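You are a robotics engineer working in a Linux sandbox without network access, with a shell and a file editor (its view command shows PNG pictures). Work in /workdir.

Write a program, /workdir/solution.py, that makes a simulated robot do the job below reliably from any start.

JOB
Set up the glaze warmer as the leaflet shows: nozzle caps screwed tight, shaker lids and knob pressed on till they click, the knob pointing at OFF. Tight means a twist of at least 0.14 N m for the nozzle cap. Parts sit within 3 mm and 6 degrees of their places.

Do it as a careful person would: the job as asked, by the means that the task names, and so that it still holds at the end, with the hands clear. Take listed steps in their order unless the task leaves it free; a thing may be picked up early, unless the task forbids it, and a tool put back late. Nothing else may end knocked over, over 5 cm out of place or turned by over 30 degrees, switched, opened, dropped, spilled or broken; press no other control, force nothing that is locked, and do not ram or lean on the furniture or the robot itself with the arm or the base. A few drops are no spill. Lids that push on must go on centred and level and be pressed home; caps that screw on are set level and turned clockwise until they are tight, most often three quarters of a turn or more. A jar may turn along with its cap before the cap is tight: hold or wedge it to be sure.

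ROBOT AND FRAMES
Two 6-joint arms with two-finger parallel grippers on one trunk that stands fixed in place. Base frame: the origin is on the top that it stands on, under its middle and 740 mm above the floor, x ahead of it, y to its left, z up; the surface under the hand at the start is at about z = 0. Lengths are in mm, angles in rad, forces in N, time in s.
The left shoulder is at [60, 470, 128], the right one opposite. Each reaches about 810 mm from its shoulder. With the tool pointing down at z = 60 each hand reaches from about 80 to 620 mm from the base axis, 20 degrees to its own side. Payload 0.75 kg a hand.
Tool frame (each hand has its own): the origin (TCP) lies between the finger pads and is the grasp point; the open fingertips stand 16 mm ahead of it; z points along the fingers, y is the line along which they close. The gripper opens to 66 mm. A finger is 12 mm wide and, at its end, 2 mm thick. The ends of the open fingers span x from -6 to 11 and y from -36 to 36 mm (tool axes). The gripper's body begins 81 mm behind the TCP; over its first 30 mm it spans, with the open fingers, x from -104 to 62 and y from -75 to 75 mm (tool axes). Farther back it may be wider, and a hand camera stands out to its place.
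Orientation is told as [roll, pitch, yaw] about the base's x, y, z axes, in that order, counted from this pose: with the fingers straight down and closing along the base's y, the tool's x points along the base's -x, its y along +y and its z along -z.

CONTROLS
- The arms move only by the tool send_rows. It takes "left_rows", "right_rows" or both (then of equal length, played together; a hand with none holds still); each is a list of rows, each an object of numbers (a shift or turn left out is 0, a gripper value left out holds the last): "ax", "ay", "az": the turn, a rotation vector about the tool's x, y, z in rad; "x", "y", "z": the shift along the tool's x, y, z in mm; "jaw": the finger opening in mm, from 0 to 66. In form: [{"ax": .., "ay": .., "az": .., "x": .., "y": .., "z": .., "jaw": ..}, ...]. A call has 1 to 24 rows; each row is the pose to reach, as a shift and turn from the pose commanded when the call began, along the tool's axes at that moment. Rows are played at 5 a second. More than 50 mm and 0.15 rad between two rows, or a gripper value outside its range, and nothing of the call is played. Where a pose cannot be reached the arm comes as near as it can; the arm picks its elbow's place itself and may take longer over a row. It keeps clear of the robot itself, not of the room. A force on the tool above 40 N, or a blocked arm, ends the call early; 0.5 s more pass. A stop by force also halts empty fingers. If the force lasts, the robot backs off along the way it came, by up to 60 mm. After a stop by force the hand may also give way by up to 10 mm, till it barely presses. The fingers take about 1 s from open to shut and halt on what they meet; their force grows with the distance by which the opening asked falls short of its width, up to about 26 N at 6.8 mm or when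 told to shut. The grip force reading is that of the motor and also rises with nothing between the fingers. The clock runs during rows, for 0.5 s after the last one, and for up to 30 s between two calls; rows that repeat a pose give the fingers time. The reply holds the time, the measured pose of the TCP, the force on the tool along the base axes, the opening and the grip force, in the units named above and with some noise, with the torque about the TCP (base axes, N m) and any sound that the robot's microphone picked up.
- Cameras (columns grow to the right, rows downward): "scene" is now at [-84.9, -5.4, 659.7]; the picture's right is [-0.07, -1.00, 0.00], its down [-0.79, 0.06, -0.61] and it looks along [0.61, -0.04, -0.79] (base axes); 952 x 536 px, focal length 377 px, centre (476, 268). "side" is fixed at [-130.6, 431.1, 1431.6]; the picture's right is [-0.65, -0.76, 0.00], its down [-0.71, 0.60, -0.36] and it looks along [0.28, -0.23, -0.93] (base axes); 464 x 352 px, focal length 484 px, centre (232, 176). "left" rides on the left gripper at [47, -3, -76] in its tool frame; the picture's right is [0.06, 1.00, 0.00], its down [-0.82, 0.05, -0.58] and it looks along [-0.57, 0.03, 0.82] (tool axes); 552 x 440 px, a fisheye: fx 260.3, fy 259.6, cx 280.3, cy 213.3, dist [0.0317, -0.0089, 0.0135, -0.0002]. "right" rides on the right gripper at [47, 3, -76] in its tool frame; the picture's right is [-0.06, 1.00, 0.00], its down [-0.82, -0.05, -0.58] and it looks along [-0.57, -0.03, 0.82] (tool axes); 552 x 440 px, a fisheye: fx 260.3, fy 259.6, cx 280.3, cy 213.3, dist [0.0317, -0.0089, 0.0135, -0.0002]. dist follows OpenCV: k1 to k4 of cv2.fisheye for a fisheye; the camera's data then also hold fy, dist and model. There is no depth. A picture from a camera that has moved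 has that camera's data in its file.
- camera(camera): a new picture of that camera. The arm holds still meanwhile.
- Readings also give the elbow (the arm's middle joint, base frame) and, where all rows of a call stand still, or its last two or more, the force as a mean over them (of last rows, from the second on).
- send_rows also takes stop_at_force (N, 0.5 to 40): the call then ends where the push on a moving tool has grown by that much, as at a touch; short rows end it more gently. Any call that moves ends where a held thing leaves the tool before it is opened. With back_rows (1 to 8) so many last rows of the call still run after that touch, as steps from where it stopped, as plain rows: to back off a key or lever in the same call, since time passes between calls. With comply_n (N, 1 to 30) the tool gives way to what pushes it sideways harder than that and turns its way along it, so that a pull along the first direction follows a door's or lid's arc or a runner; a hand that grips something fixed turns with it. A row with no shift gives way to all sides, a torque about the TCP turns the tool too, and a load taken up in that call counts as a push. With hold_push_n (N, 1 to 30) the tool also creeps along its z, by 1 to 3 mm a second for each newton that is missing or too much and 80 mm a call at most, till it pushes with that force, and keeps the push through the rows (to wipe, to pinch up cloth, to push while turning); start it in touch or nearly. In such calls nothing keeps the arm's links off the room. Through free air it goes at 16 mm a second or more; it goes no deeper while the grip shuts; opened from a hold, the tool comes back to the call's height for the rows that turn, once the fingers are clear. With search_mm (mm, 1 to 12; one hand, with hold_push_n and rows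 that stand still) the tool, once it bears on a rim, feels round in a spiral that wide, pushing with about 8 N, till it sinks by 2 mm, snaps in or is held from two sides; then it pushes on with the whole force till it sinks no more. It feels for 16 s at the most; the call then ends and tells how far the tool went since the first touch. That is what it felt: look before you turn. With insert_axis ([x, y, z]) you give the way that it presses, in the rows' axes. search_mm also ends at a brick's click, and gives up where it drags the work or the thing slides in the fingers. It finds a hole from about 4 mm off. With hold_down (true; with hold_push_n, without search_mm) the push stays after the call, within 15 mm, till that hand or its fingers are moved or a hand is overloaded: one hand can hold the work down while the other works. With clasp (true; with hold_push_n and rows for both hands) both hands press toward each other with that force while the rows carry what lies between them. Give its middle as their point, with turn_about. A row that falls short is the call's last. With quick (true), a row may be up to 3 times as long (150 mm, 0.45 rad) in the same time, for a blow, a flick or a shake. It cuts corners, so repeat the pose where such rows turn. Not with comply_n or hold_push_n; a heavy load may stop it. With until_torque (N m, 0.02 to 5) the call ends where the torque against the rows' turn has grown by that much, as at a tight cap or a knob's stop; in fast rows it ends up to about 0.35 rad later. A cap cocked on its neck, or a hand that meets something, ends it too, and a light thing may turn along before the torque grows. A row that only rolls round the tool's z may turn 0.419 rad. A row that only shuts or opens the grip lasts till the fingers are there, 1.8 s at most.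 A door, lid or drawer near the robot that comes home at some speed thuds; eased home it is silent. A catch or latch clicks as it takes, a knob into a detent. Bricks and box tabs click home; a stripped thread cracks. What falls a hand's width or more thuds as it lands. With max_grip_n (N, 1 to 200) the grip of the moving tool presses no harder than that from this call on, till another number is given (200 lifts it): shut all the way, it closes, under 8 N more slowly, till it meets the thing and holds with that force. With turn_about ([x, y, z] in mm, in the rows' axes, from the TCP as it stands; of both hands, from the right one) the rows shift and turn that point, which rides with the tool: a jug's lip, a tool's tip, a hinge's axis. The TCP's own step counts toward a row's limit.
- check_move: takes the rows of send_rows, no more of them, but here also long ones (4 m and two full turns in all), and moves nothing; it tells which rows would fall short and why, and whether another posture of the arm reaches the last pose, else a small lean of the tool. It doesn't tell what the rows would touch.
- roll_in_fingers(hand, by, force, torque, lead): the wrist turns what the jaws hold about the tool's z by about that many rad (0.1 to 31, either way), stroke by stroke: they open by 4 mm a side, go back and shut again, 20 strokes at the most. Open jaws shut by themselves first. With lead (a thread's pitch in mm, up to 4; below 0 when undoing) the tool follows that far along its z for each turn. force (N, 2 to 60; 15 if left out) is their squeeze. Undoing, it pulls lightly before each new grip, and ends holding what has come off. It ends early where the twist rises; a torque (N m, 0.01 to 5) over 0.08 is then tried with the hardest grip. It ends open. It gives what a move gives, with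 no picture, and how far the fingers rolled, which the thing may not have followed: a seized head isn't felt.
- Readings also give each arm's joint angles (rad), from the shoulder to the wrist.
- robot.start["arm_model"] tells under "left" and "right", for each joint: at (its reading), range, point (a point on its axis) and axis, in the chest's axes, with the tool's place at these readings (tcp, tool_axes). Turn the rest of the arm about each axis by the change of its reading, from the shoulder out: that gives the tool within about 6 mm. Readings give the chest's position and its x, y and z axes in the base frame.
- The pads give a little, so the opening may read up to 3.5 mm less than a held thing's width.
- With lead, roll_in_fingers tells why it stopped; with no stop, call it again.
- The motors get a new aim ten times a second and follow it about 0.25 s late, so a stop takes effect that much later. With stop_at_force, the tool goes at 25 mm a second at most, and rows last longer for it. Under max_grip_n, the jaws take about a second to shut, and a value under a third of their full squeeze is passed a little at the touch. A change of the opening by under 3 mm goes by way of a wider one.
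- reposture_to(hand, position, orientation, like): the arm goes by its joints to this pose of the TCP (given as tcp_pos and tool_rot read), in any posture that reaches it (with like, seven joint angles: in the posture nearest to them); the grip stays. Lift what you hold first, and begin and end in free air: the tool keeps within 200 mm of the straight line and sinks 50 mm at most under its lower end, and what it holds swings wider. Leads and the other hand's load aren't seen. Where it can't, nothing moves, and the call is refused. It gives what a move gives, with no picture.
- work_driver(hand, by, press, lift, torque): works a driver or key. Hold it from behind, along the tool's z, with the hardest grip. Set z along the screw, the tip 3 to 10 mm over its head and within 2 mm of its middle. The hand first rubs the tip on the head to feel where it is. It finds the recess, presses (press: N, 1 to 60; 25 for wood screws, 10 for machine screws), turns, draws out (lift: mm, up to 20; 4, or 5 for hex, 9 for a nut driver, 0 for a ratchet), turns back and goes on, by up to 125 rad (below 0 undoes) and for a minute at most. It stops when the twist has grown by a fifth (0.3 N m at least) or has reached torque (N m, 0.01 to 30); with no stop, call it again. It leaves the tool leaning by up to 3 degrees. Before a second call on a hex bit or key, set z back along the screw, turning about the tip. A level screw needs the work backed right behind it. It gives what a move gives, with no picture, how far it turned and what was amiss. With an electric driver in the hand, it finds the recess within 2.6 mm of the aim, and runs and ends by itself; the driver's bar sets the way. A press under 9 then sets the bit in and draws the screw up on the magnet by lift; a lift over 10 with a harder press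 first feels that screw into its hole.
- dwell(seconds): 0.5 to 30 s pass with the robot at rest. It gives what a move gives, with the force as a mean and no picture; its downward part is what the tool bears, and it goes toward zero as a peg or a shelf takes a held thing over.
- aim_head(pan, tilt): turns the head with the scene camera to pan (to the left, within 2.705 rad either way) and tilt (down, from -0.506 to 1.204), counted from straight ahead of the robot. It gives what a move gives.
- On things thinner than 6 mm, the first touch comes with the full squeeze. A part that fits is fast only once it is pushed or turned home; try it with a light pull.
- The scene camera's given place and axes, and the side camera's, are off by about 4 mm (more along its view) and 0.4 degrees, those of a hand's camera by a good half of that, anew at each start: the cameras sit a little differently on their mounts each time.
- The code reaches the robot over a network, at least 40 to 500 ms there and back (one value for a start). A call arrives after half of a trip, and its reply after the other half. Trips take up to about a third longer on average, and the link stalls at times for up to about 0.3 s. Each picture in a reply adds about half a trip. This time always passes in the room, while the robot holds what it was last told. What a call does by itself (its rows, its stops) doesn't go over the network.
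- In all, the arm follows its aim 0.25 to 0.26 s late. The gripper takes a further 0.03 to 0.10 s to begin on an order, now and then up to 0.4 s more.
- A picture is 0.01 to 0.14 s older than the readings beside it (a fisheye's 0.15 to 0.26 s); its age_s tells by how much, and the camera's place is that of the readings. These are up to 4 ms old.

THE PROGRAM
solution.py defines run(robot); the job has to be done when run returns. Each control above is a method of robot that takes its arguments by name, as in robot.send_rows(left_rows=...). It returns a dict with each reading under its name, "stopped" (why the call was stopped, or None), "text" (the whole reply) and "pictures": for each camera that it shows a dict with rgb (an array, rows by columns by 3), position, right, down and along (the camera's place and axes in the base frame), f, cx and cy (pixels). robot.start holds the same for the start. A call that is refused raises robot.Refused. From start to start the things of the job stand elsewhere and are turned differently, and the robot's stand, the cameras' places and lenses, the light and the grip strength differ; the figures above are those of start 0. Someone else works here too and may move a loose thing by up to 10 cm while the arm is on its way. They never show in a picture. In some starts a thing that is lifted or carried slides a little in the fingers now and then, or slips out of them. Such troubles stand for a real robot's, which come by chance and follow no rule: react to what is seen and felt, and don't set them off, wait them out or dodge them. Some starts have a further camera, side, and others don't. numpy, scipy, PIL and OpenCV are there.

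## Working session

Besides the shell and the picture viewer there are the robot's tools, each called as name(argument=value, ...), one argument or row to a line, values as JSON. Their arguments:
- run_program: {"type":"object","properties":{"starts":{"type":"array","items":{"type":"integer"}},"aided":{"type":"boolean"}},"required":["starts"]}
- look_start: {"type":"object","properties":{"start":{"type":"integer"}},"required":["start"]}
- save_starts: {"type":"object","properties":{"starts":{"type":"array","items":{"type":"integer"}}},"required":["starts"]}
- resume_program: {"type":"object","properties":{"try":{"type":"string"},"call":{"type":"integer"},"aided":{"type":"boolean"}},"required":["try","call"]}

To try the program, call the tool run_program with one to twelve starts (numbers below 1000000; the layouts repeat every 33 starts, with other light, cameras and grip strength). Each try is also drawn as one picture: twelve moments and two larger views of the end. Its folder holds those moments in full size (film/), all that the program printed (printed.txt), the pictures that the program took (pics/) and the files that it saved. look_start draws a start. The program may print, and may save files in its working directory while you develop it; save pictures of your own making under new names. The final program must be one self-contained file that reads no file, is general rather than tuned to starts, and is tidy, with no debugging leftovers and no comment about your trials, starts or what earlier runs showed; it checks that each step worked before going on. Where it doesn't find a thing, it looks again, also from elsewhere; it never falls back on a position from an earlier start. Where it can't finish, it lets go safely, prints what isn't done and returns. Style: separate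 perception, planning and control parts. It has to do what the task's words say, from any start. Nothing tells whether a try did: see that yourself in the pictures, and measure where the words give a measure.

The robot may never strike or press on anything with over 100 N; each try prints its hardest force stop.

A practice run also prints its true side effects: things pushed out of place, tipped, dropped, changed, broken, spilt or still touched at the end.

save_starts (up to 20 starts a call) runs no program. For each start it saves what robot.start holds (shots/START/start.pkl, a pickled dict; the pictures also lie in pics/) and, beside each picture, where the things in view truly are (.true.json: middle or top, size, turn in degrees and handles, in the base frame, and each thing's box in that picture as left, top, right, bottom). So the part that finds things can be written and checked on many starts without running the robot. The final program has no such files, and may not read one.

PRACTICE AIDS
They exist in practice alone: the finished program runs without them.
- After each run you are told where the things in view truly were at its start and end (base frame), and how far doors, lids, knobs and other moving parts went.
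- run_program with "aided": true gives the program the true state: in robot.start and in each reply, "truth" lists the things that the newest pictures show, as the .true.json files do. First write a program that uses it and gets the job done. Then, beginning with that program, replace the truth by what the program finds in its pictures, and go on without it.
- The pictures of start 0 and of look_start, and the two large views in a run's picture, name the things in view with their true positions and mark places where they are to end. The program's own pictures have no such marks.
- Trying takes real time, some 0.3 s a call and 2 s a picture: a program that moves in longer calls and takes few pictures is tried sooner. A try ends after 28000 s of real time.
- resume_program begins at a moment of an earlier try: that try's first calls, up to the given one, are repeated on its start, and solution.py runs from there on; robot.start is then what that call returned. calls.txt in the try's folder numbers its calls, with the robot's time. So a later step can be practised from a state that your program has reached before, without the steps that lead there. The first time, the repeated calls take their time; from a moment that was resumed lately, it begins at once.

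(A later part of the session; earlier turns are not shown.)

```bash
cd /workdir && cat src/d_world.py && cat dev/mock.py && cat dev/hook.py
```

```text
# ======================================================================================
# Perception: what is known of the hands and of the table
# ======================================================================================

class Drift:
    """How far a tool truly lies from where its motors read it, as a twist that varies smoothly with
    the joint angles: a Gaussian process that learns from the hand's pictures."""
    FRAMES = ((1.2 * DEG, 3), (1.8 * DEG, 4), (1.5 * DEG, 2), (1.2 * DEG, 1.5))
    RIPPLES = ((0.9, 0.8 * DEG, 4.0), (0.15, 0.12 * DEG, 0.6))
    WEIGHTS = np.array([0.7, 1, 1, 1, 1, 0.35])
    MEMORY = 70

    def __init__(self, chain):
        self.chain = chain
        self.joints, self.rows, self.values = np.zeros((0, 6)), np.zeros((0, 6, 6)), np.zeros((0, 6))
        self.pulls, self.steady, self.precision = np.zeros((0, 6)), np.zeros(6 * len(self.FRAMES)), np.zeros((0, 0))
        self.latest = np.zeros(6)

    def _basis(self, joints):
        """Twists that are constant in the base, the turret, the wrist and the tool."""
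        tool = self.chain.forward(joints)[..., :3, :3]
        frames = (np.eye(3), about(2, self.chain.sense * joints[..., 0]),
                  tool @ about(2, -self.chain.sense * joints[..., 5]), tool)
        basis = np.zeros(joints.shape + (6 * len(frames),))
        for k, (frame, (turns, shifts)) in enumerate(zip(frames, self.FRAMES)):
            basis[..., :3, 6 * k:6 * k + 3], basis[..., 3:, 6 * k + 3:6 * k + 6] = turns * frame, shifts * frame
        return basis

    def _ripples(self, first, second):
        square = cdist(first * self.WEIGHTS, second * self.WEIGHTS, "sqeuclidean")
        return [(np.exp(-0.5 * square / width ** 2), spread(turns, shifts)) for width, turns, shifts in self.RIPPLES]

    def _covariance(self, first, second):
        steady = self._basis(first).reshape(-1, len(self.steady)) @ self._basis(second).reshape(-1, len(self.steady)).T
        return steady + sum(np.kron(near, size) for near, size in self._ripples(first, second))

    def _noise(self, joints):
        jacobian = 0.0005 * self.chain.jacobian(joints)
        return jacobian @ jacobian.T + spread(0.02 * DEG, 0.1)

    def at(self, joints):
        flat = joints.reshape(-1, 6)
        ripple = sum(near @ self.pulls @ size for near, size in self._ripples(flat, self.joints))
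        nearness = np.exp(-0.5 * cdist(flat, self.joints[-1:], "sqeuclidean") / 0.4 ** 2).sum(1, keepdims=True)
        return (self._basis(flat) @ self.steady + ripple + nearness * self.latest).reshape(joints.shape)

    def doubt(self, joints):
        link = self._covariance(joints[None], self.joints)
        return self._covariance(joints[None], joints[None]) + self._noise(joints) - link @ self.precision @ link.T

    def learn(self, joints, before, after):
        """Takes in what a picture added: `before` and `after` are the twist's mean and covariance."""
        scale = np.r_[[DEG] * 3, 1, 1, 1]
        old, new = (np.linalg.inv(doubt / np.outer(scale, scale)) for _, doubt in (before, after))
        gains, axes = np.linalg.eigh(new - old)
        gains = np.sqrt(np.maximum(gains, 1e-4))
        rows = gains[:, None] * axes.T / scale
        value = rows @ before[0] + np.where(gains > 0.02, axes.T @ new @ ((after[0] - before[0]) / scale) / gains, 0)
        keep = np.flatnonzero((length((self.joints - joints) * self.WEIGHTS) > 0.02)
                              | (length(self.rows[:, :, 3:]).sum(1) > 3 * length(rows[:, 3:]).sum()))
        if len(keep) >= self.MEMORY:
            apart = cdist(self.joints[keep], self.joints[keep]) + 9 * np.tri(len(keep))
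            keep = np.delete(keep, apart[:-8].min(1).argmin())
        self.joints, self.rows, self.values = (np.r_[known[keep], [fresh]] for known, fresh in
                                               ((self.joints, joints), (self.rows, rows), (self.values, value)))
        rows = block_diag(*self.rows)
        prior = self._covariance(self.joints, self.joints) + block_diag(*map(self._noise, self.joints))
        gain = np.linalg.solve(rows @ prior @ rows.T + np.eye(len(rows)), rows).T
        self.precision, self.pulls = gain @ rows, (gain @ self.values.ravel()).reshape(-1, 6)
        self.steady = np.einsum("nij,ni->j", self._basis(self.joints), self.pulls)
        self.latest = self.latest + after[0] - self.at(joints)


def box_points(box, pitch):
    """Points on the surface of a box (x0, x1, y0, y1, z0, z1)."""
    ends = np.reshape(box[:6], (3, 2))
    points = lattice(*(np.linspace(a, b, int(np.ceil((b - a) / pitch)) + 1) for a, b in ends))
    return points[((points == ends[:, 0]) | (points == ends[:, 1])).any(1)]


class Hand:
    """An arm as it is read and as it truly stands, and what it holds.  `hold` is the load's pose in
    the tool's frame as last seen, `seized` the one in which it was gripped or to which it has slid."""
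    LINK_RADII = np.repeat([40, 38, 44], [8, 8, 3])

    def __init__(self, name, start):
        self.name = name
        self.chain = Chain(np.add(start["chest position"], start["arm_model"][name]["point"][1]))
        self.drift = Drift(self.chain)
        self.load, self.hold, self.seized = None, np.eye(4), np.eye(4)
        self.read(start)
        self.mount = self.told_mount = inverse(self.chain.forward(self.joints)) @ camera_pose(start["pictures"][name])

    def read(self, reply):
        """Takes in a reply's readings; the tool's pose sharpens the coarse joint angles."""
        roll, pitch, yaw = reply[f"{self.name}_tool_rot"]
        reading = pose(about(2, yaw) @ about(1, pitch) @ about(0, roll) @ DOWN, reply[f"{self.name}_tcp_pos"])
        joints = np.delete(reply[f"{self.name}_joint angles"], 2)
        weights = np.repeat([1 / 0.0004, 1 / 0.12], 3)
        rows = self.chain.jacobian(joints) * weights[:, None]
        miss = twist_between(self.chain.forward(joints), reading) * weights
        self.joints = joints + np.linalg.solve(rows.T @ rows + np.eye(6) / 0.001 ** 2, rows.T @ miss)
        self.gap = reply[f"{self.name}_finger_gap"]
        self.twist = -reading[:3, 2] @ reply[f"{self.name}_torque"]

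    def take_hold(self, part, seen):
        """Notes that the fingers hold a part at about the pose `seen`; they square it to their pads."""
        holds = [nearest_spin(part.kind, inverse(grip.pose), seen) for grip in part.kind.grips]
        moves = [twist_between(pose(position=PINCH), seen @ inverse(hold) @ pose(position=PINCH)) for hold in holds]
        best = np.argmin(length(moves * np.repeat([60, 1], 3)))
        hold = shifted(turned_about(holds[best], moves[best][1] * Y, PINCH), moves[best][3:] * [1, 0, 1])
        self.load, self.hold, self.seized, part.seated = part, hold, hold.copy(), False

    def tool_at(self, joints):
        return twisted(self.chain.forward(joints), self.drift.at(joints))

    @property
    def tool(self):
        return self.tool_at(self.joints)

    def joints_for(self, tools, rounds=3):
        """The joint readings at which the tool truly has these poses."""
        joints = self.chain.solve(tools)
        for _ in range(rounds):
            joints = self.chain.solve(twisted(tools, -self.drift.at(np.maximum(joints, self.chain.LOW))))
        return joints

    def link_balls(self, joints):
        """Middles of the balls, of LINK_RADII, that enclose the arm up to the gripper's motor."""
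        tool, axes, places = self.chain.links(joints)
        shoulder, elbow, wrist = (places[..., k, None, :] for k in (1, 2, 3))
        upper = elbow - shoulder
        crank = 0.96 * upper - 0.19 * cross(axes[..., 1, None, :], upper)
        shares = np.linspace(0, 1, 8)[:, None]
        return np.concatenate([shoulder + (0.1 + 0.9 * shares) * crank, elbow + shares * (wrist - elbow),
                               wrist + shares[1:4] * 105 * tool[..., None, :3, 2]], axis=-2)


class Thing(Body):
    """One of the things on the table.  It is `known` once it has been seen, until it is missed."""

    def __init__(self, kind, place=None):
        super().__init__(kind.solids, np.eye(4) if place is None else place)
        self.kind, self.known, self.seated, self.support = kind, place is not None, False, np.nan

    @property
    def centre(self):
        return carry(self.pose, self.kind.centre)


class World:
    """The warmer, the things round it and the two hands."""

    def __init__(self, start):
        self.hands = [Hand(name, start) for name in ("left", "right")]
        self.warmer, self.leaflet = Thing(WARMER), Thing(LEAFLET)
        self.parts = [Thing(kind) for kind in (INSERT, PLATE, *BOTTLES, *SHAKERS, KNOB, THERMOMETER, *[CAP, LID] * 3)]
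        self.robot = Body([lathe([(radius, 0, UNKNOWN), (radius, top, UNKNOWN), (0, top, UNKNOWN)], (x, y, 0), 3, 500)
                           for x, y, radius, top in ROBOT_POSTS], np.eye(4))

    def other(self, hand):
        return self.hands[1 - self.hands.index(hand)]

    def standing(self):
        """The parts whose place is known and that no hand holds."""
        return [part for part in self.parts if part.known and all(part is not hand.load for hand in self.hands)]

    def scenery(self):
        return [thing for thing in (self.warmer, self.leaflet) if thing.known] + self.standing() + [self.robot]

    def ground(self, points):
        """The height of whatever would bear a thing at these points."""
        height = np.zeros(points.shape[:-1])
        if self.warmer.known:
            local = carry(inverse(self.warmer.pose), points)
            for box in WARMER.bounds[:GROUND_BOXES]:
                height[footprint_distance(local, box) < 0] = box[5]
        return height

    def lowered(self, kind, poses):
        """The poses, moved up or down till the thing touches the ground."""
        points = carry(poses, kind.outside)
        return shifted(poses, (self.ground(points) - points[..., 2]).max(-1)[..., None] * Z)

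    def nearest_rest(self, kind, place):
        """The pose nearest to this one in which the thing lies flat."""
        up = place[2, :3]
        spins = about(2, [-heading(-up)]) if kind.folds == ROUND else kind.spins[:, :3, :3]
        ups = np.array([(rest @ spin)[2] for rest in kind.rests for spin in spins])
        level = turned_about(place, swing(place[:3, :3] @ ups[(ups @ up).argmax()], Z), carry(place, kind.centre))
        return self.lowered(kind, level)
"""kinematic dry run of the job on cached worlds: python3 dev/mock.py layout.. (V=1 for all notes)"""
import glob,sys,pickle,time,os,traceback
exec(compile(''.join(open(f).read() for f in sorted(glob.glob('/workdir/src/*.py'))).replace('#D ',''),'/workdir/solution.py','exec'))
np.set_printoptions(precision=1,suppress=True,linewidth=250,floatmode='fixed'); UN=np.r_[DEG,DEG,DEG,1,1,1]
class DEV: last=None
def wanted(s): return True
def note(*a):
    if os.environ.get('V') or a[0]=='PLAN' and (os.environ.get('P') or not isinstance(a[3],str) or float(a[4].split()[1])>6) or a[0]==' route' and float(a[2].split()[1])<-3 and os.environ.get('P'): print('%.0f'%R.t,*a)
class Mock:
    class Refused(Exception): pass
    def __init__(s,start):
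        s.start=start; s.W=World(start); s.q={h.name:h.joints for h in s.W.hands}; s.c=dict(s.q); s.gap={'left':66,'right':66}; s.t=0; s.n=0; s.pics=0; s.turn=0; s.F=Friction()
    def reply(s,**k):
        r={'stopped':None,**k}; s.n+=1; s.t+=.75
        for h in s.W.hands:
            n=h.name; T=h.chain.forward(s.q[n]); r.update({n+'_tcp_pos':T[:3,3],n+'_tool_rot':Rotation.from_matrix(T[:3,:3]@DOWN).as_euler('xyz'),n+'_joint angles':np.insert(s.q[n],2,0),n+'_finger_gap':s.gap[n],n+'_torque':np.zeros(3),n+'_force':np.zeros(3)})
        DEV.last=r; return r
    def aim_head(s,**k): return s.reply()
    def reposture_to(s,hand,like,**k): s.c[hand]=np.delete(like,2); return s.reply()
    def send_rows(s,**k):
        for h in s.W.hands:
            n=h.name; rows=k.get(n+'_rows',[]); T=h.chain.forward(s.c[n]); assert len(rows)<=24
            for r in rows:
                s.t+=.2; c=h.chain.solve(T@pose(turn(np.array([r['ax'],r['ay'],r['az']])),(r['x'],r['y'],r['z'])))
                if abs(c-s.c[n]).max()>.45: print('JUMP',c*10,s.c[n]*10)
                load=J.world.hands[n=='right'].load
                if 'until_torque' in k: s.turn+=abs(c-s.c[n])[5]
                s.c[n]=c; s.q[n]=np.clip(s.q[n],c-s.F.lead(c,1),c-s.F.lead(c,-1))
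                if 'jaw' in r: s.gap[n]=r['jaw'] or s.width-1
                if s.turn>9.5: s.turn=0; return s.reply(stopped='torque')
        return s.reply(**({'heard':'snap'} if any(f.name=='press' for f in traceback.extract_stack()) else {}))
_sz=Worker.seize
def seize(s,part,width,*a,**k): R.width=width; return _sz(s,part,width,*a,**k)
Worker.seize=seize
def look(s,hand,focus=()):
    R.pics+=1; R.t+=1
    for p in s.world.parts: p.support=.9
    return 1
def overview(s):
    W=s.world
    if not W.warmer.known:
        W.warmer.pose,W.leaflet.pose,ps=cache; W.warmer.known=W.leaflet.known=True
    return 1
def search(s,*a):
    for p,q in zip(s.world.parts,cache[2]):
        if not p.known: p.pose,p.known=q,True
def confirm(s,hand,part): return look(s,hand)
Eyes.look,Eyes.overview,Eyes.search,Eyes.confirm=look,overview,search,confirm
for k in sys.argv[1:]:
    cache=pickle.load(open(f'/workdir/dev/worlds/{k}.pkl','rb')); R=Mock(pickle.load(open(f'/workdir/shots/{k}/start.pkl','rb'))); J=Job(R); t=time.time(); print('==',k); J.run(); print('sim %.0f calls %d pics %d cpu %.0f'%(R.t,R.n,R.pics,time.time()-t))

# ---------------- development hook
import pickle,time,traceback,builtins,os
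cv2.setNumThreads(1)
np.set_printoptions(precision=1,suppress=True,linewidth=250,floatmode='fixed')
UN=np.r_[DEG,DEG,DEG,1,1,1]
class DEV: log=[]; snaps=[]; clock=0; t0=time.time(); out=None; truth={}; start=None; n=0; npic=0; wait=0; job=None
def note(*a):
    if DEV.out: builtins.print(f'{DEV.n} {DEV.clock:.0f}',*a,file=DEV.out,flush=True)
def print(*a): note('PRINT',*a); builtins.print(*a)
class Proxy:
    def __init__(s,r): s.r=r; s.start=r.start; s.Refused=r.Refused
    def __getattr__(s,n):
        def f(**k):
            t=time.time(); r=getattr(s.r,n)(**k); DEV.wait+=time.time()-t; DEV.n+=1; DEV.clock=r.get('clock',DEV.clock); DEV.npic+=bool(r['pictures'])
            DEV.log.append((n,k,{**r,'pictures':{c:{a:b for a,b in d.items() if a!='rgb'} for c,d in r['pictures'].items()}})); DEV.last=r
            extra=[l for l in r['text'].split('\n') if l and not l.startswith(('clock','left_','right_','chest','head pan','taken','left joints allow','right joints allow','stops so far','hardest press','stopped in'))]
            if extra: note('TEXT',n,' | '.join(extra))
            return r
        return f
def true_of(part):
    W=DEV.job.world; c=[t for t in DEV.last.get('truth',[]) if t['name'].split()[-1]==part.kind.name.split()[-1]]
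    if not c or DEV.origin is None: return ''
    me=carry(inverse(W.warmer.pose),part.centre); t=min(c,key=lambda t:length(me+DEV.origin-t['centre']))
    return f"{part.kind.name} true {np.subtract(t['centre'],DEV.origin)} tilt {t['tilt']} yaw {t['yaw']} est-true {me+DEV.origin-t['centre']} tilt {tilt_of(part.pose)/DEG:.1f}"
_look=Eyes.look
def look(s,hand,focus=(),**k):
    p=_look(s,hand,focus,**k); W=s.world
    if hand.load: hand.load.pose=hand.tool@hand.hold
    for x in ([hand.load] if hand.load else focus): note('   pic',DEV.npic,true_of(x))
    DEV.snaps.append(dict(n=DEV.n,npic=DEV.npic,cam=hand.name,pose=p.pose,doubt=p.doubt,joints=hand.joints,gap=hand.gap,hold=hand.hold,seized=hand.seized,mount=hand.mount,warmer=W.warmer.pose,leaflet=W.leaflet.pose,load=W.parts.index(hand.load) if hand.load else None,focus=[W.parts.index(x) for x in focus],parts=[(x.pose,x.known,x.seated,x.doubt) for x in W.parts]))
    return p
Eyes.look=look
def run(robot):
    DEV.out=open('notes.txt','w'); DEV.start=STARTS.get(tuple(robot.start['left_tcp_pos']))
    pl=[t['centre'] for t in robot.start.get('truth',[]) if t['name']=='well plate']; DEV.origin=np.array([pl[0][0]-45,pl[0][1]-285,0]) if pl else None
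    DEV.log.append(('start',{},{**robot.start,'pictures':{c:{a:b for a,b in d.items() if a!='rgb'} for c,d in robot.start['pictures'].items()}}))
    try: DEV.job=Job(Proxy(robot)); DEV.job.run()
    except Exception: print(traceback.format_exc()[-900:])
    finally:
        pickle.dump((DEV.log,DEV.snaps),open('log.pkl','wb')); print(f'real {time.time()-DEV.t0:.0f} waiting {DEV.wait:.0f} calls {DEV.n} pics {DEV.npic} clock {DEV.clock}')
```

```bash
cd /workdir && cat src/e_search.py
```

```text
# ======================================================================================
# Perception: finding things in pictures
# ======================================================================================

RANDOM = np.random.default_rng(1)
SEARCH_AREA = lattice(np.arange(-60, 760, 4), np.arange(-800, 800, 4), [0])


def edge_directions(picture, *blurs):
    """Per pixel, how clearly an edge runs there, as a vector at twice the angle of its normal."""
    image = cv2.GaussianBlur(picture.contrast, (0, 0), 0.7)
    across, down = (cv2.Sobel(image, -1, *order) / (8 * image[..., :1]) for order in ((1, 0), (0, 1)))
    a, b, c = ((first * second).sum(2) for first, second in ((across, across), (across, down), (down, down)))
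    energy = a + c
    strength = picture.valid / (0.5 * energy + cv2.GaussianBlur(energy, (0, 0), 2.5) + (0.5 * EDGE_SLOPE) ** 2)
    sharp = np.dstack([(a - c) * strength, 2 * b * strength])
    return [cv2.GaussianBlur(sharp, (0, 0), blur) * np.float32(np.hypot(blur, 1.2) / 2) for blur in blurs]


def doubled(normals):
    """Unit vectors at twice the angle."""
    across, down = normals[..., 0], normals[..., 1]
    return np.stack([across ** 2 - down ** 2, 2 * across * down], axis=-1)


def best_twist(picture, bodies, scenery, doubt):
    """The twist of a camera, within `doubt`, after which the bodies' contours best run along edges."""
    contours = [Contour(picture, body, scenery, 150 if body.kind is WARMER else 20 + 100 // len(bodies)) for body in bodies]
    contours = [contour for contour in contours if len(contour)]
    if not contours:
        return np.zeros(6)
    points = np.vstack([carry(contour.body.pose, contour.points) for contour in contours]) - picture.eye
    weights = np.concatenate([contour.extent for contour in contours])
    wanted = doubled(np.vstack([contour.normals for contour in contours])) * weights[:, None] / (weights.sum() + 100)
    directions, root = edge_directions(picture, 2.5)[0], np.linalg.cholesky(doubt)
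    draws = 1.3 * RANDOM.normal(size=(1000, 6)) * RANDOM.choice([0.4, 1], (1000, 1))
    for width in (0.35, 0.2, 0.1, 0):
        twists = draws @ root.T
        moved = np.float32(points - twists[:, None, 3:]) @ np.float32(turn(twists[:, :3]) @ picture.pose[:3, :3])
        scores = (sample(directions, picture.image_of(moved)) * wanted).sum((1, 2)) - 0.001 * (draws ** 2).sum(1)
        draws = np.repeat(draws[np.argsort(-scores)[:15]], 15, axis=0) + width * RANDOM.normal(size=(225, 6))
    return root @ draws[0]


class Aspects:
    """How a kind of thing looks from all round: sample points of its skin and of its contours."""
    HEIGHTS, ANGLES = np.linspace(-0.995, 0.995, 200), 2.399963 * np.arange(200)
    DIRECTIONS = np.c_[np.sqrt(1 - HEIGHTS ** 2) * np.cos(ANGLES), np.sqrt(1 - HEIGHTS ** 2) * np.sin(ANGLES), HEIGHTS]

    def __init__(self, kind):
        self.kind, self.body = kind, Body(kind.solids, np.eye(4))
        shape = len(self.DIRECTIONS), int(30 + kind.radius * 0.6)
        self.skin, self.edges, self.tangents = np.zeros((3, *shape, 3), np.float32)
        self.materials, self.areas = np.zeros(shape, int), np.zeros(shape[0])

    def toward(self, eyes):
        """The numbers of the aspects that are seen from these places in the thing's frame."""
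        numbers = ((eyes - self.kind.centre) @ self.DIRECTIONS.T).argmax(1)
        for number in np.unique(numbers[self.areas[numbers] == 0]):
            self._draw(number)
        return numbers

    def _draw(self, number):
        kind, direction, count = self.kind, self.DIRECTIONS[number], self.skin.shape[1]
        eye = kind.centre + direction * (200 + kind.radius * 1.5)
        screen = kind.radius * (2 * (np.outer(np.arange(12 * count), [0.754878, 0.569840]) % 1) - 1)
        rays = unit(kind.centre + screen @ turn(swing(Z, direction))[:, :2].T - eye)
        points, spans = self.body.outline(eye)
        sight = unit(points - eye)
        aside = unit(cross(sight, spans))
        depth, materials = cast([self.body], eye, np.r_[rays, sight, unit(points + aside - eye), unit(points - aside - eye)])
        hits = np.flatnonzero(materials[:len(rays)] >= 0)
        chosen = np.resize(hits, count)
        self.skin[number], self.materials[number] = eye + rays[chosen] * depth[chosen, None], materials[chosen]
        self.areas[number] = 4 * kind.radius ** 2 * len(hits) / len(rays)
        _, left, right = materials[len(rays):].reshape(3, -1)
        shown = depth[len(rays):len(rays) + len(points)] > length(points - eye) - 1.5
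        extent = np.cumsum(shown * length(cross(sight, spans)) * np.where(left == right, 0.3, 1))
        chosen = np.searchsorted(extent, (np.arange(count) + 0.5) * extent[-1] / count)
        self.edges[number], self.tangents[number] = points[chosen], unit(spans[chosen])


aspects_of = functools.cache(Aspects)


class Evidence:
    """What a picture shows beyond the bodies that are accounted for."""

    def __init__(self, picture, bodies, elsewhere=UNKNOWN):
        self.picture = picture
        columns, rows = (np.arange(0.5, size, 2) for size in picture.size)
        self.rays = picture.rays(lattice(rows, columns)[:, ::-1])
        self.depth = np.full((len(rows), len(columns)), np.inf)
        self.materials = np.full(self.depth.shape, elsewhere)
        self.directions = edge_directions(picture, 3.5, 2, 1)
        self.account_for(bodies)

    def account_for(self, bodies):
        depth, materials = (image.reshape(self.depth.shape) for image in cast(bodies, self.picture.eye, self.rays))
        nearer = depth < self.depth
        self.depth[nearer], self.materials[nearer] = depth[nearer], materials[nearer]
        self.expected = np.full(self.picture.valid.shape, -9, np.float32)
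        for material in np.unique(self.materials):
            zone = cv2.resize(cv2.dilate(np.uint8(self.materials == material), disc(1)), tuple(self.picture.size)) > 0
            self.expected[zone] = np.maximum(self.expected[zone], PALETTE.log[self.picture.colours[zone], material])

    def odds(self, material):
        """Per pixel, the log odds that it shows this material instead of what is expected."""
        return np.clip(PALETTE.log[self.picture.colours, material] - self.expected, -3, 3) * self.picture.valid

    def heat(self, material, places):
        """The log odds for a material round each place, and whether the place is in view."""
        _, row, column, seen = self._spots(carry(inverse(self.picture.pose), places).astype(np.float32))
        return np.array([seen * cv2.blur(np.maximum(self.odds(material), -1), (5, 5))[row, column], seen])

    def weigh(self, kind, poses, sharpness):
        """For each pose: the weight of what is in view of the thing, and times that weight the mean
        log odds of its colours and the mean strength of its edges."""
        picture, aspects, result = self.picture, aspects_of(kind), np.zeros((3, len(poses)))
        middles = picture.project(carry(poses, kind.centre))
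        near = np.flatnonzero(np.all((middles > -kind.radius) & (middles < picture.size + kind.radius), axis=1))
        if not len(near):
            return result
        local = (inverse(picture.pose) @ poses[near]).astype(np.float32)
        numbers = aspects.toward(-np.einsum("nij,ni->nj", local[:, :3, :3], local[:, :3, 3]))
        points = carry(local, aspects.skin[numbers])
        _, row, column, seen = self._spots(points)
        odds = PALETTE.log[picture.colours[row, column], aspects.materials[numbers]] - self.expected[row, column]
        size = aspects.areas[numbers] * picture.focal[0] / np.maximum(length(points[:, 0]), 100)
        result[:2, near] = size * seen.mean(1), size * (seen * np.clip(odds, -3, 3)).mean(1)
        pixels, _, _, seen = self._spots(carry(local, aspects.edges[numbers]))
        along = unit(picture.image_of(carry(local, aspects.edges[numbers] + aspects.tangents[numbers])) - pixels)
        strength = -(sample(self.directions[sharpness], pixels) * doubled(along)).sum(-1)
        result[2, near] = result[0, near] * (seen * np.maximum(strength, -0.1)).sum(1) / (seen.sum(1) + 2)
        return result

    def overflow(self, contour):
        """The share of a silhouette beyond which the thing's colour goes on, unaccounted for."""
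        piece, side = np.nonzero(contour.materials < 0)
        beyond = contour.pixels[piece] + contour.normals[piece] * (9 * side - 4.5)[:, None]
        odds = PALETTE.log[nearest(self.picture.colours, beyond), contour.body.kind.colour] - nearest(self.expected, beyond)
        return np.sum((odds > 1.5) & self.picture.shows(beyond)) / (len(piece) + 1)

    def _spots(self, points):
        """Where points of the camera's frame show, and whether they are in plain view."""
        picture = self.picture
        pixels = picture.image_of(points)
        column, row = (np.clip(pixels[..., k] + 0.5, 0, picture.size[k] - 1).astype(int) for k in range(2))
        inside = (column > 0) & (row > 0) & (column < picture.size[0] - 1) & (row < picture.size[1] - 1)
        return pixels, row, column, inside & picture.valid[row, column] & (length(points) < self.depth[row // 2, column // 2] + 5)


@dataclass(eq=False)
class Sighting:
    """A thing as it may lie: how much of the pictures it explains, how well its colours suit on
    average, and the share of its contours that lie on edges."""
    thing: Thing
    score: float
    suits: float
    support: float

    @property
    def merit(self):
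        return self.score * self.support ** 3

    def reaches(self, standard):
        return self.suits > 0 and self.support + 0.08 * min(self.suits - 2, 0) > standard


class Search:
    """Finds things in a set of pictures by trying poses and comparing colours, then edges."""

    def __init__(self, world, views):
        self.world, self.views = world, views

    def _scores(self, kind, poses, sharpness=2):
        weight, colours, edges = sum(view.weigh(kind, poses, sharpness) for view in self.views)
        return np.maximum(colours + 0.3 * weight, 0) * (0.05 + np.maximum(edges, 0) / (weight + 50)) ** (1 + sharpness / 2)

    def _likely_places(self, kind, count, near, within):
        """Places above the table at which the pictures agree on the kind's colour, unaccounted for."""
        places = SEARCH_AREA[length((SEARCH_AREA - near)[:, :2]) < within]
        heights = {round(self.world.lowered(kind, pose(rest, -1e4 * X))[2] @ np.r_[kind.centre, 1], -1) for rest in kind.rests}
        places = np.vstack([places + (self.world.ground(places) + height)[:, None] * Z for height in heights])
        heat, weight = sum(view.heat(kind.colour, places) for view in self.views)
        weights = np.maximum(heat / (weight + 0.7) - 0.15, 0) ** 2
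        if not weights.any():
            return places[:0]
        cells = np.unique(places[:, :2] // (2 * kind.radius) @ [1, 1000], return_inverse=True)[1]
        weights = weights / (np.bincount(cells, weights)[cells] + 3) ** 0.7
        return places[RANDOM.choice(len(places), count, p=weights / weights.sum())] + RANDOM.normal(size=(count, 3)) * 2

    def _scattered(self, kind, places):
        """Random resting poses with some part of the thing at each place; on a step, most lean downhill."""
        rests = np.array(kind.rests)[RANDOM.integers(len(kind.rests), size=len(places))]
        rotations = about(2, RANDOM.uniform(-np.pi, np.pi, len(places))) @ rests
        anchors = (RANDOM.choice(kind.outside, len(places)) - kind.centre) * RANDOM.random((len(places), 1))
        middles = places - np.einsum("nij,nj->ni", rotations, anchors)
        points = carry(pose(rotations), kind.outside[:32] - kind.centre)
        ground = self.world.ground(points + middles[:, None])
        uphill = unit(np.einsum("ni,nij->nj", ground - ground.mean(1, keepdims=True), points) * [1, 1, 0])
        angles = np.maximum(RANDOM.uniform(-0.4, 1, (len(places), 1)), 0) * 17 / kind.radius
        rotations = turn(cross(uphill, Z) * angles) @ rotations
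        return self.world.lowered(kind, pose(rotations, middles - rotations @ kind.centre))

    def _jittered(self, kind, poses, width):
        widths = width * RANDOM.choice([0.4, 1, 2.5], (len(poses), 1))
        turns = RANDOM.normal(size=(len(poses), 3)) * widths * min(0.5, 15 / kind.radius)
        turns[RANDOM.random(len(poses)) < 0.6, :2] = 0
        turns[RANDOM.random(len(poses)) < 0.1] = np.pi * Z
        rotations = turn(turns) @ poses[:, :3, :3]
        middles = carry(poses, kind.centre) + RANDOM.normal(size=turns.shape) * widths * (2.5 + 0.07 * kind.radius)
        return self.world.lowered(kind, pose(rotations, middles - rotations @ kind.centre))

    def _climb(self, kind, crowds):
        """The best pose near each crowd of poses, with its score."""
        for sharpness, width, keep in ((0, 1, 10), (0, 0.8, 8), (1, 0.5, 6), (1, 0.3, 4), (2, 0.15, 3), (2, 0, 1)):
            scores = self._scores(kind, crowds.reshape(-1, 4, 4), sharpness).reshape(crowds.shape[:2])
            best = crowds[np.arange(len(crowds))[:, None], np.argsort(-scores, axis=1)[:, :keep]]
            young = np.repeat(best, 14, axis=1)
            crowds = np.concatenate([best, self._jittered(kind, young.reshape(-1, 4, 4), width).reshape(young.shape)], 1)
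        return crowds[:, 0], scores.max(1)

    def sightings(self, kind, count, near, within):
        """The likeliest poses of such a thing at up to `count` places."""
        places = self._likely_places(kind, 3000 if within > 200 else 1500, near, within)
        if not len(places):
            return []
        poses = self._scattered(kind, places)
        middles, scores, crowds = carry(poses, kind.centre), self._scores(kind, poses, 0), []
        least = 0.1 * scores.max()
        while len(crowds) < count * len(kind.rests) and scores.max() > least:
            first = scores.argmax()
            close = np.flatnonzero((length(middles - middles[first]) < min(1.2 * kind.radius, 45))
                                   & (poses[:, 2, :3] @ poses[first, 2, :3] > 0.8))
            best = poses[np.resize(close[np.argsort(-scores[close])], 12)]
            crowds.append(np.r_[best, self._jittered(kind, np.repeat(best, 10, axis=0), 1)])
            scores[close] = 0
        if not crowds:
            return []
        poses, scores = self._climb(kind, np.array(crowds))
        return [self.examine(kind, poses[k]) for k in np.argsort(-scores)[:count] if scores[k] > 0.15 * scores.max()]

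    def examine(self, kind, place):
        """Fits a thing to the edges from about this pose on, both lying flat and propped up."""
        flat, propped = Thing(kind, self.world.nearest_rest(kind, place)), Thing(kind, place)
        propped.doubt = spread(12 * DEG, 8)
        self._fit(propped, (3, 2, 1.2), [(propped, self._touching)])
        rest = self.world.nearest_rest(kind, propped.pose)
        flat.pose = max(flat.pose, rest, key=lambda choice: self._scores(kind, choice[None], 1)[0])
        flat.doubt = spread([0.1 * DEG, 0.1 * DEG, 12 * DEG], [8, 8, 0.15])
        self._fit(flat, (3, 2, 1.2))
        flat, propped = self.rate(flat), self.rate(propped)
        slant = length(twist_between(rest, propped.thing.pose)[:3])
        on_step = np.ptp(self.world.ground(carry(propped.thing.pose, kind.outside))) > 0
        propped.support -= (0.02 if on_step else 0.06 + 0.2 * slant) + 0.5 * max(slant - 0.75, 0)
        return propped if propped.support > flat.support else flat

    def _touching(self, thing):
        points = carry(thing.pose, thing.kind.outside)
        gaps = points[:, 2] - self.world.ground(points)
        return np.r_[cross(points[gaps.argmin()] - thing.pose[:3, 3], Z), Z] / 1.5, gaps.min() / 1.5

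    def _views_of(self, thing):
        points = carry(thing.pose, thing.kind.outside)
        return [view for view in self.views if view.picture.shows(view.picture.project(points)).mean() > 0.25]

    def _fit(self, thing, blurs, ties=()):
        fit([(view.picture, thing) for view in self._views_of(thing)], [thing], self.world.scenery(), blurs, ties)

    def rate(self, thing):
        total, weight = 0.0, 10.0
        for view in self._views_of(thing):
            contour = Contour(view.picture, thing, self.world.scenery())
            if len(contour):
                total += contour.extent.sum() * (contour.support() - 0.5 * view.overflow(contour))
                weight += contour.extent.sum()
        return self.rescored(Sighting(thing, 0, 0, total / weight))

    def rescored(self, sighting):
        thing = sighting.thing
        weight, score, _ = sum(view.weigh(thing.kind, thing.pose[None], 2)[:, 0] for view in self.views)
        return Sighting(thing, score, score / (weight + 20), sighting.support)

    def is_free(self, thing):
        """Whether no known thing takes up the same room."""
        return all(min(box_distance(carry(inverse(a.pose) @ b.pose, b.kind.outside), box).min() for box in a.kind.bounds) > -6
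                   for other in self.world.standing() if not other.seated for a, b in ((thing, other), (other, thing)))

    def find(self, parts, standard, near, within):
        """Gives missing parts the poses that explain the pictures best, the clearest first."""
        waiting = [part for part in parts if not part.known]
        kinds = [part.kind for part in waiting]
        rivals = [sighting for kind in dict.fromkeys(kinds)
                  for sighting in self.sightings(kind, kinds.count(kind) + 3, near, within)]
        while True:
            rivals = [rival for rival in rivals if rival.reaches(standard) and rival.thing.kind in kinds and self.is_free(rival.thing)]
            if not rivals:
                return
            best = max(rivals, key=lambda rival: rival.merit)
            part = waiting.pop(kinds.index(best.thing.kind))
            kinds.remove(part.kind)
            part.pose, part.known = best.thing.pose, True
            part.doubt = 2 * best.thing.doubt + spread([0, 0, 1 * DEG], [1, 1, 0])
            for view in self.views:
                view.account_for([part])
            rivals = [self.rescored(rival) for rival in rivals if rival is not best]


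def find_warmer(world, picture):
    """Finds the warmer with its board, and the leaflet, in a picture of the scene."""
    view = Evidence(picture, [world.robot], TABLE)
    wood = np.flatnonzero((view.odds(WOOD)[::2, ::2].ravel() > 2) & (view.rays[:, 2] < -0.5))
    if len(wood) < 500:
        return False
    middle = np.median(picture.eye - view.rays[wood] * picture.eye[2] / view.rays[wood, 2:], axis=0)
    draws = np.r_[middle[0] - 50, middle[1], 0] + RANDOM.normal(size=(1500, 3)) * [40, 90, 0.15]
    for width in (1, 0.5, 0.25, 0.12, 0):
        poses = pose(about(2, draws[:, 2]), draws * [1, 1, 0])
        best = np.argsort(-view.weigh(WARMER, poses, 0)[1])[:10]
        draws = np.repeat(draws[best], 20, axis=0) + width * RANDOM.normal(size=(200, 3)) * [12, 12, 0.03]
    warmer = world.warmer
    warmer.pose, warmer.doubt = poses[best[0]], spread([1e-4, 1e-4, 0.015], [10, 10, 0.01])
    arm = lever(picture.eye - warmer.pose[:3, 3])
    twist = best_twist(picture, [warmer], [], arm @ warmer.doubt @ arm.T)
    warmer.pose = picture.pose @ inverse(twisted(picture.pose, twist)) @ warmer.pose
    fit([(picture, warmer)], [picture, warmer], [], (4, 3, 2, 1.4, 1))
    warmer.pose = pose(about(2, heading(warmer.pose[:3, 0])), warmer.pose[:3, 3] * [1, 1, 0])
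    warmer.doubt = spread(1e-4, 1e-2)
    warmer.known = Contour(picture, warmer).support() > 0.3
    if warmer.known:
        find_leaflet(world, picture)
    return warmer.known


def find_leaflet(world, picture):
    leaflet, directions = world.leaflet, edge_directions(picture, 2)[0]
    leaflet.pose, leaflet.known = world.warmer.pose @ LEAFLET_POSE, True
    contour = Contour(picture, leaflet, [world.warmer], 100)
    poses = twisted(leaflet.pose, RANDOM.normal(size=(4000, 6)) * [0, 0, 0.03, 10, 30, 0])
    scores = sample(directions, picture.project(carry(poses, contour.points))) * doubled(contour.normals)
    leaflet.pose, leaflet.doubt = poses[scores.sum((1, 2)).argmax()], spread([1e-4, 1e-4, 0.02], [6, 6, 0.01])
    fit([(picture, leaflet)], [leaflet], [world.warmer], (3, 2, 1.2))
```

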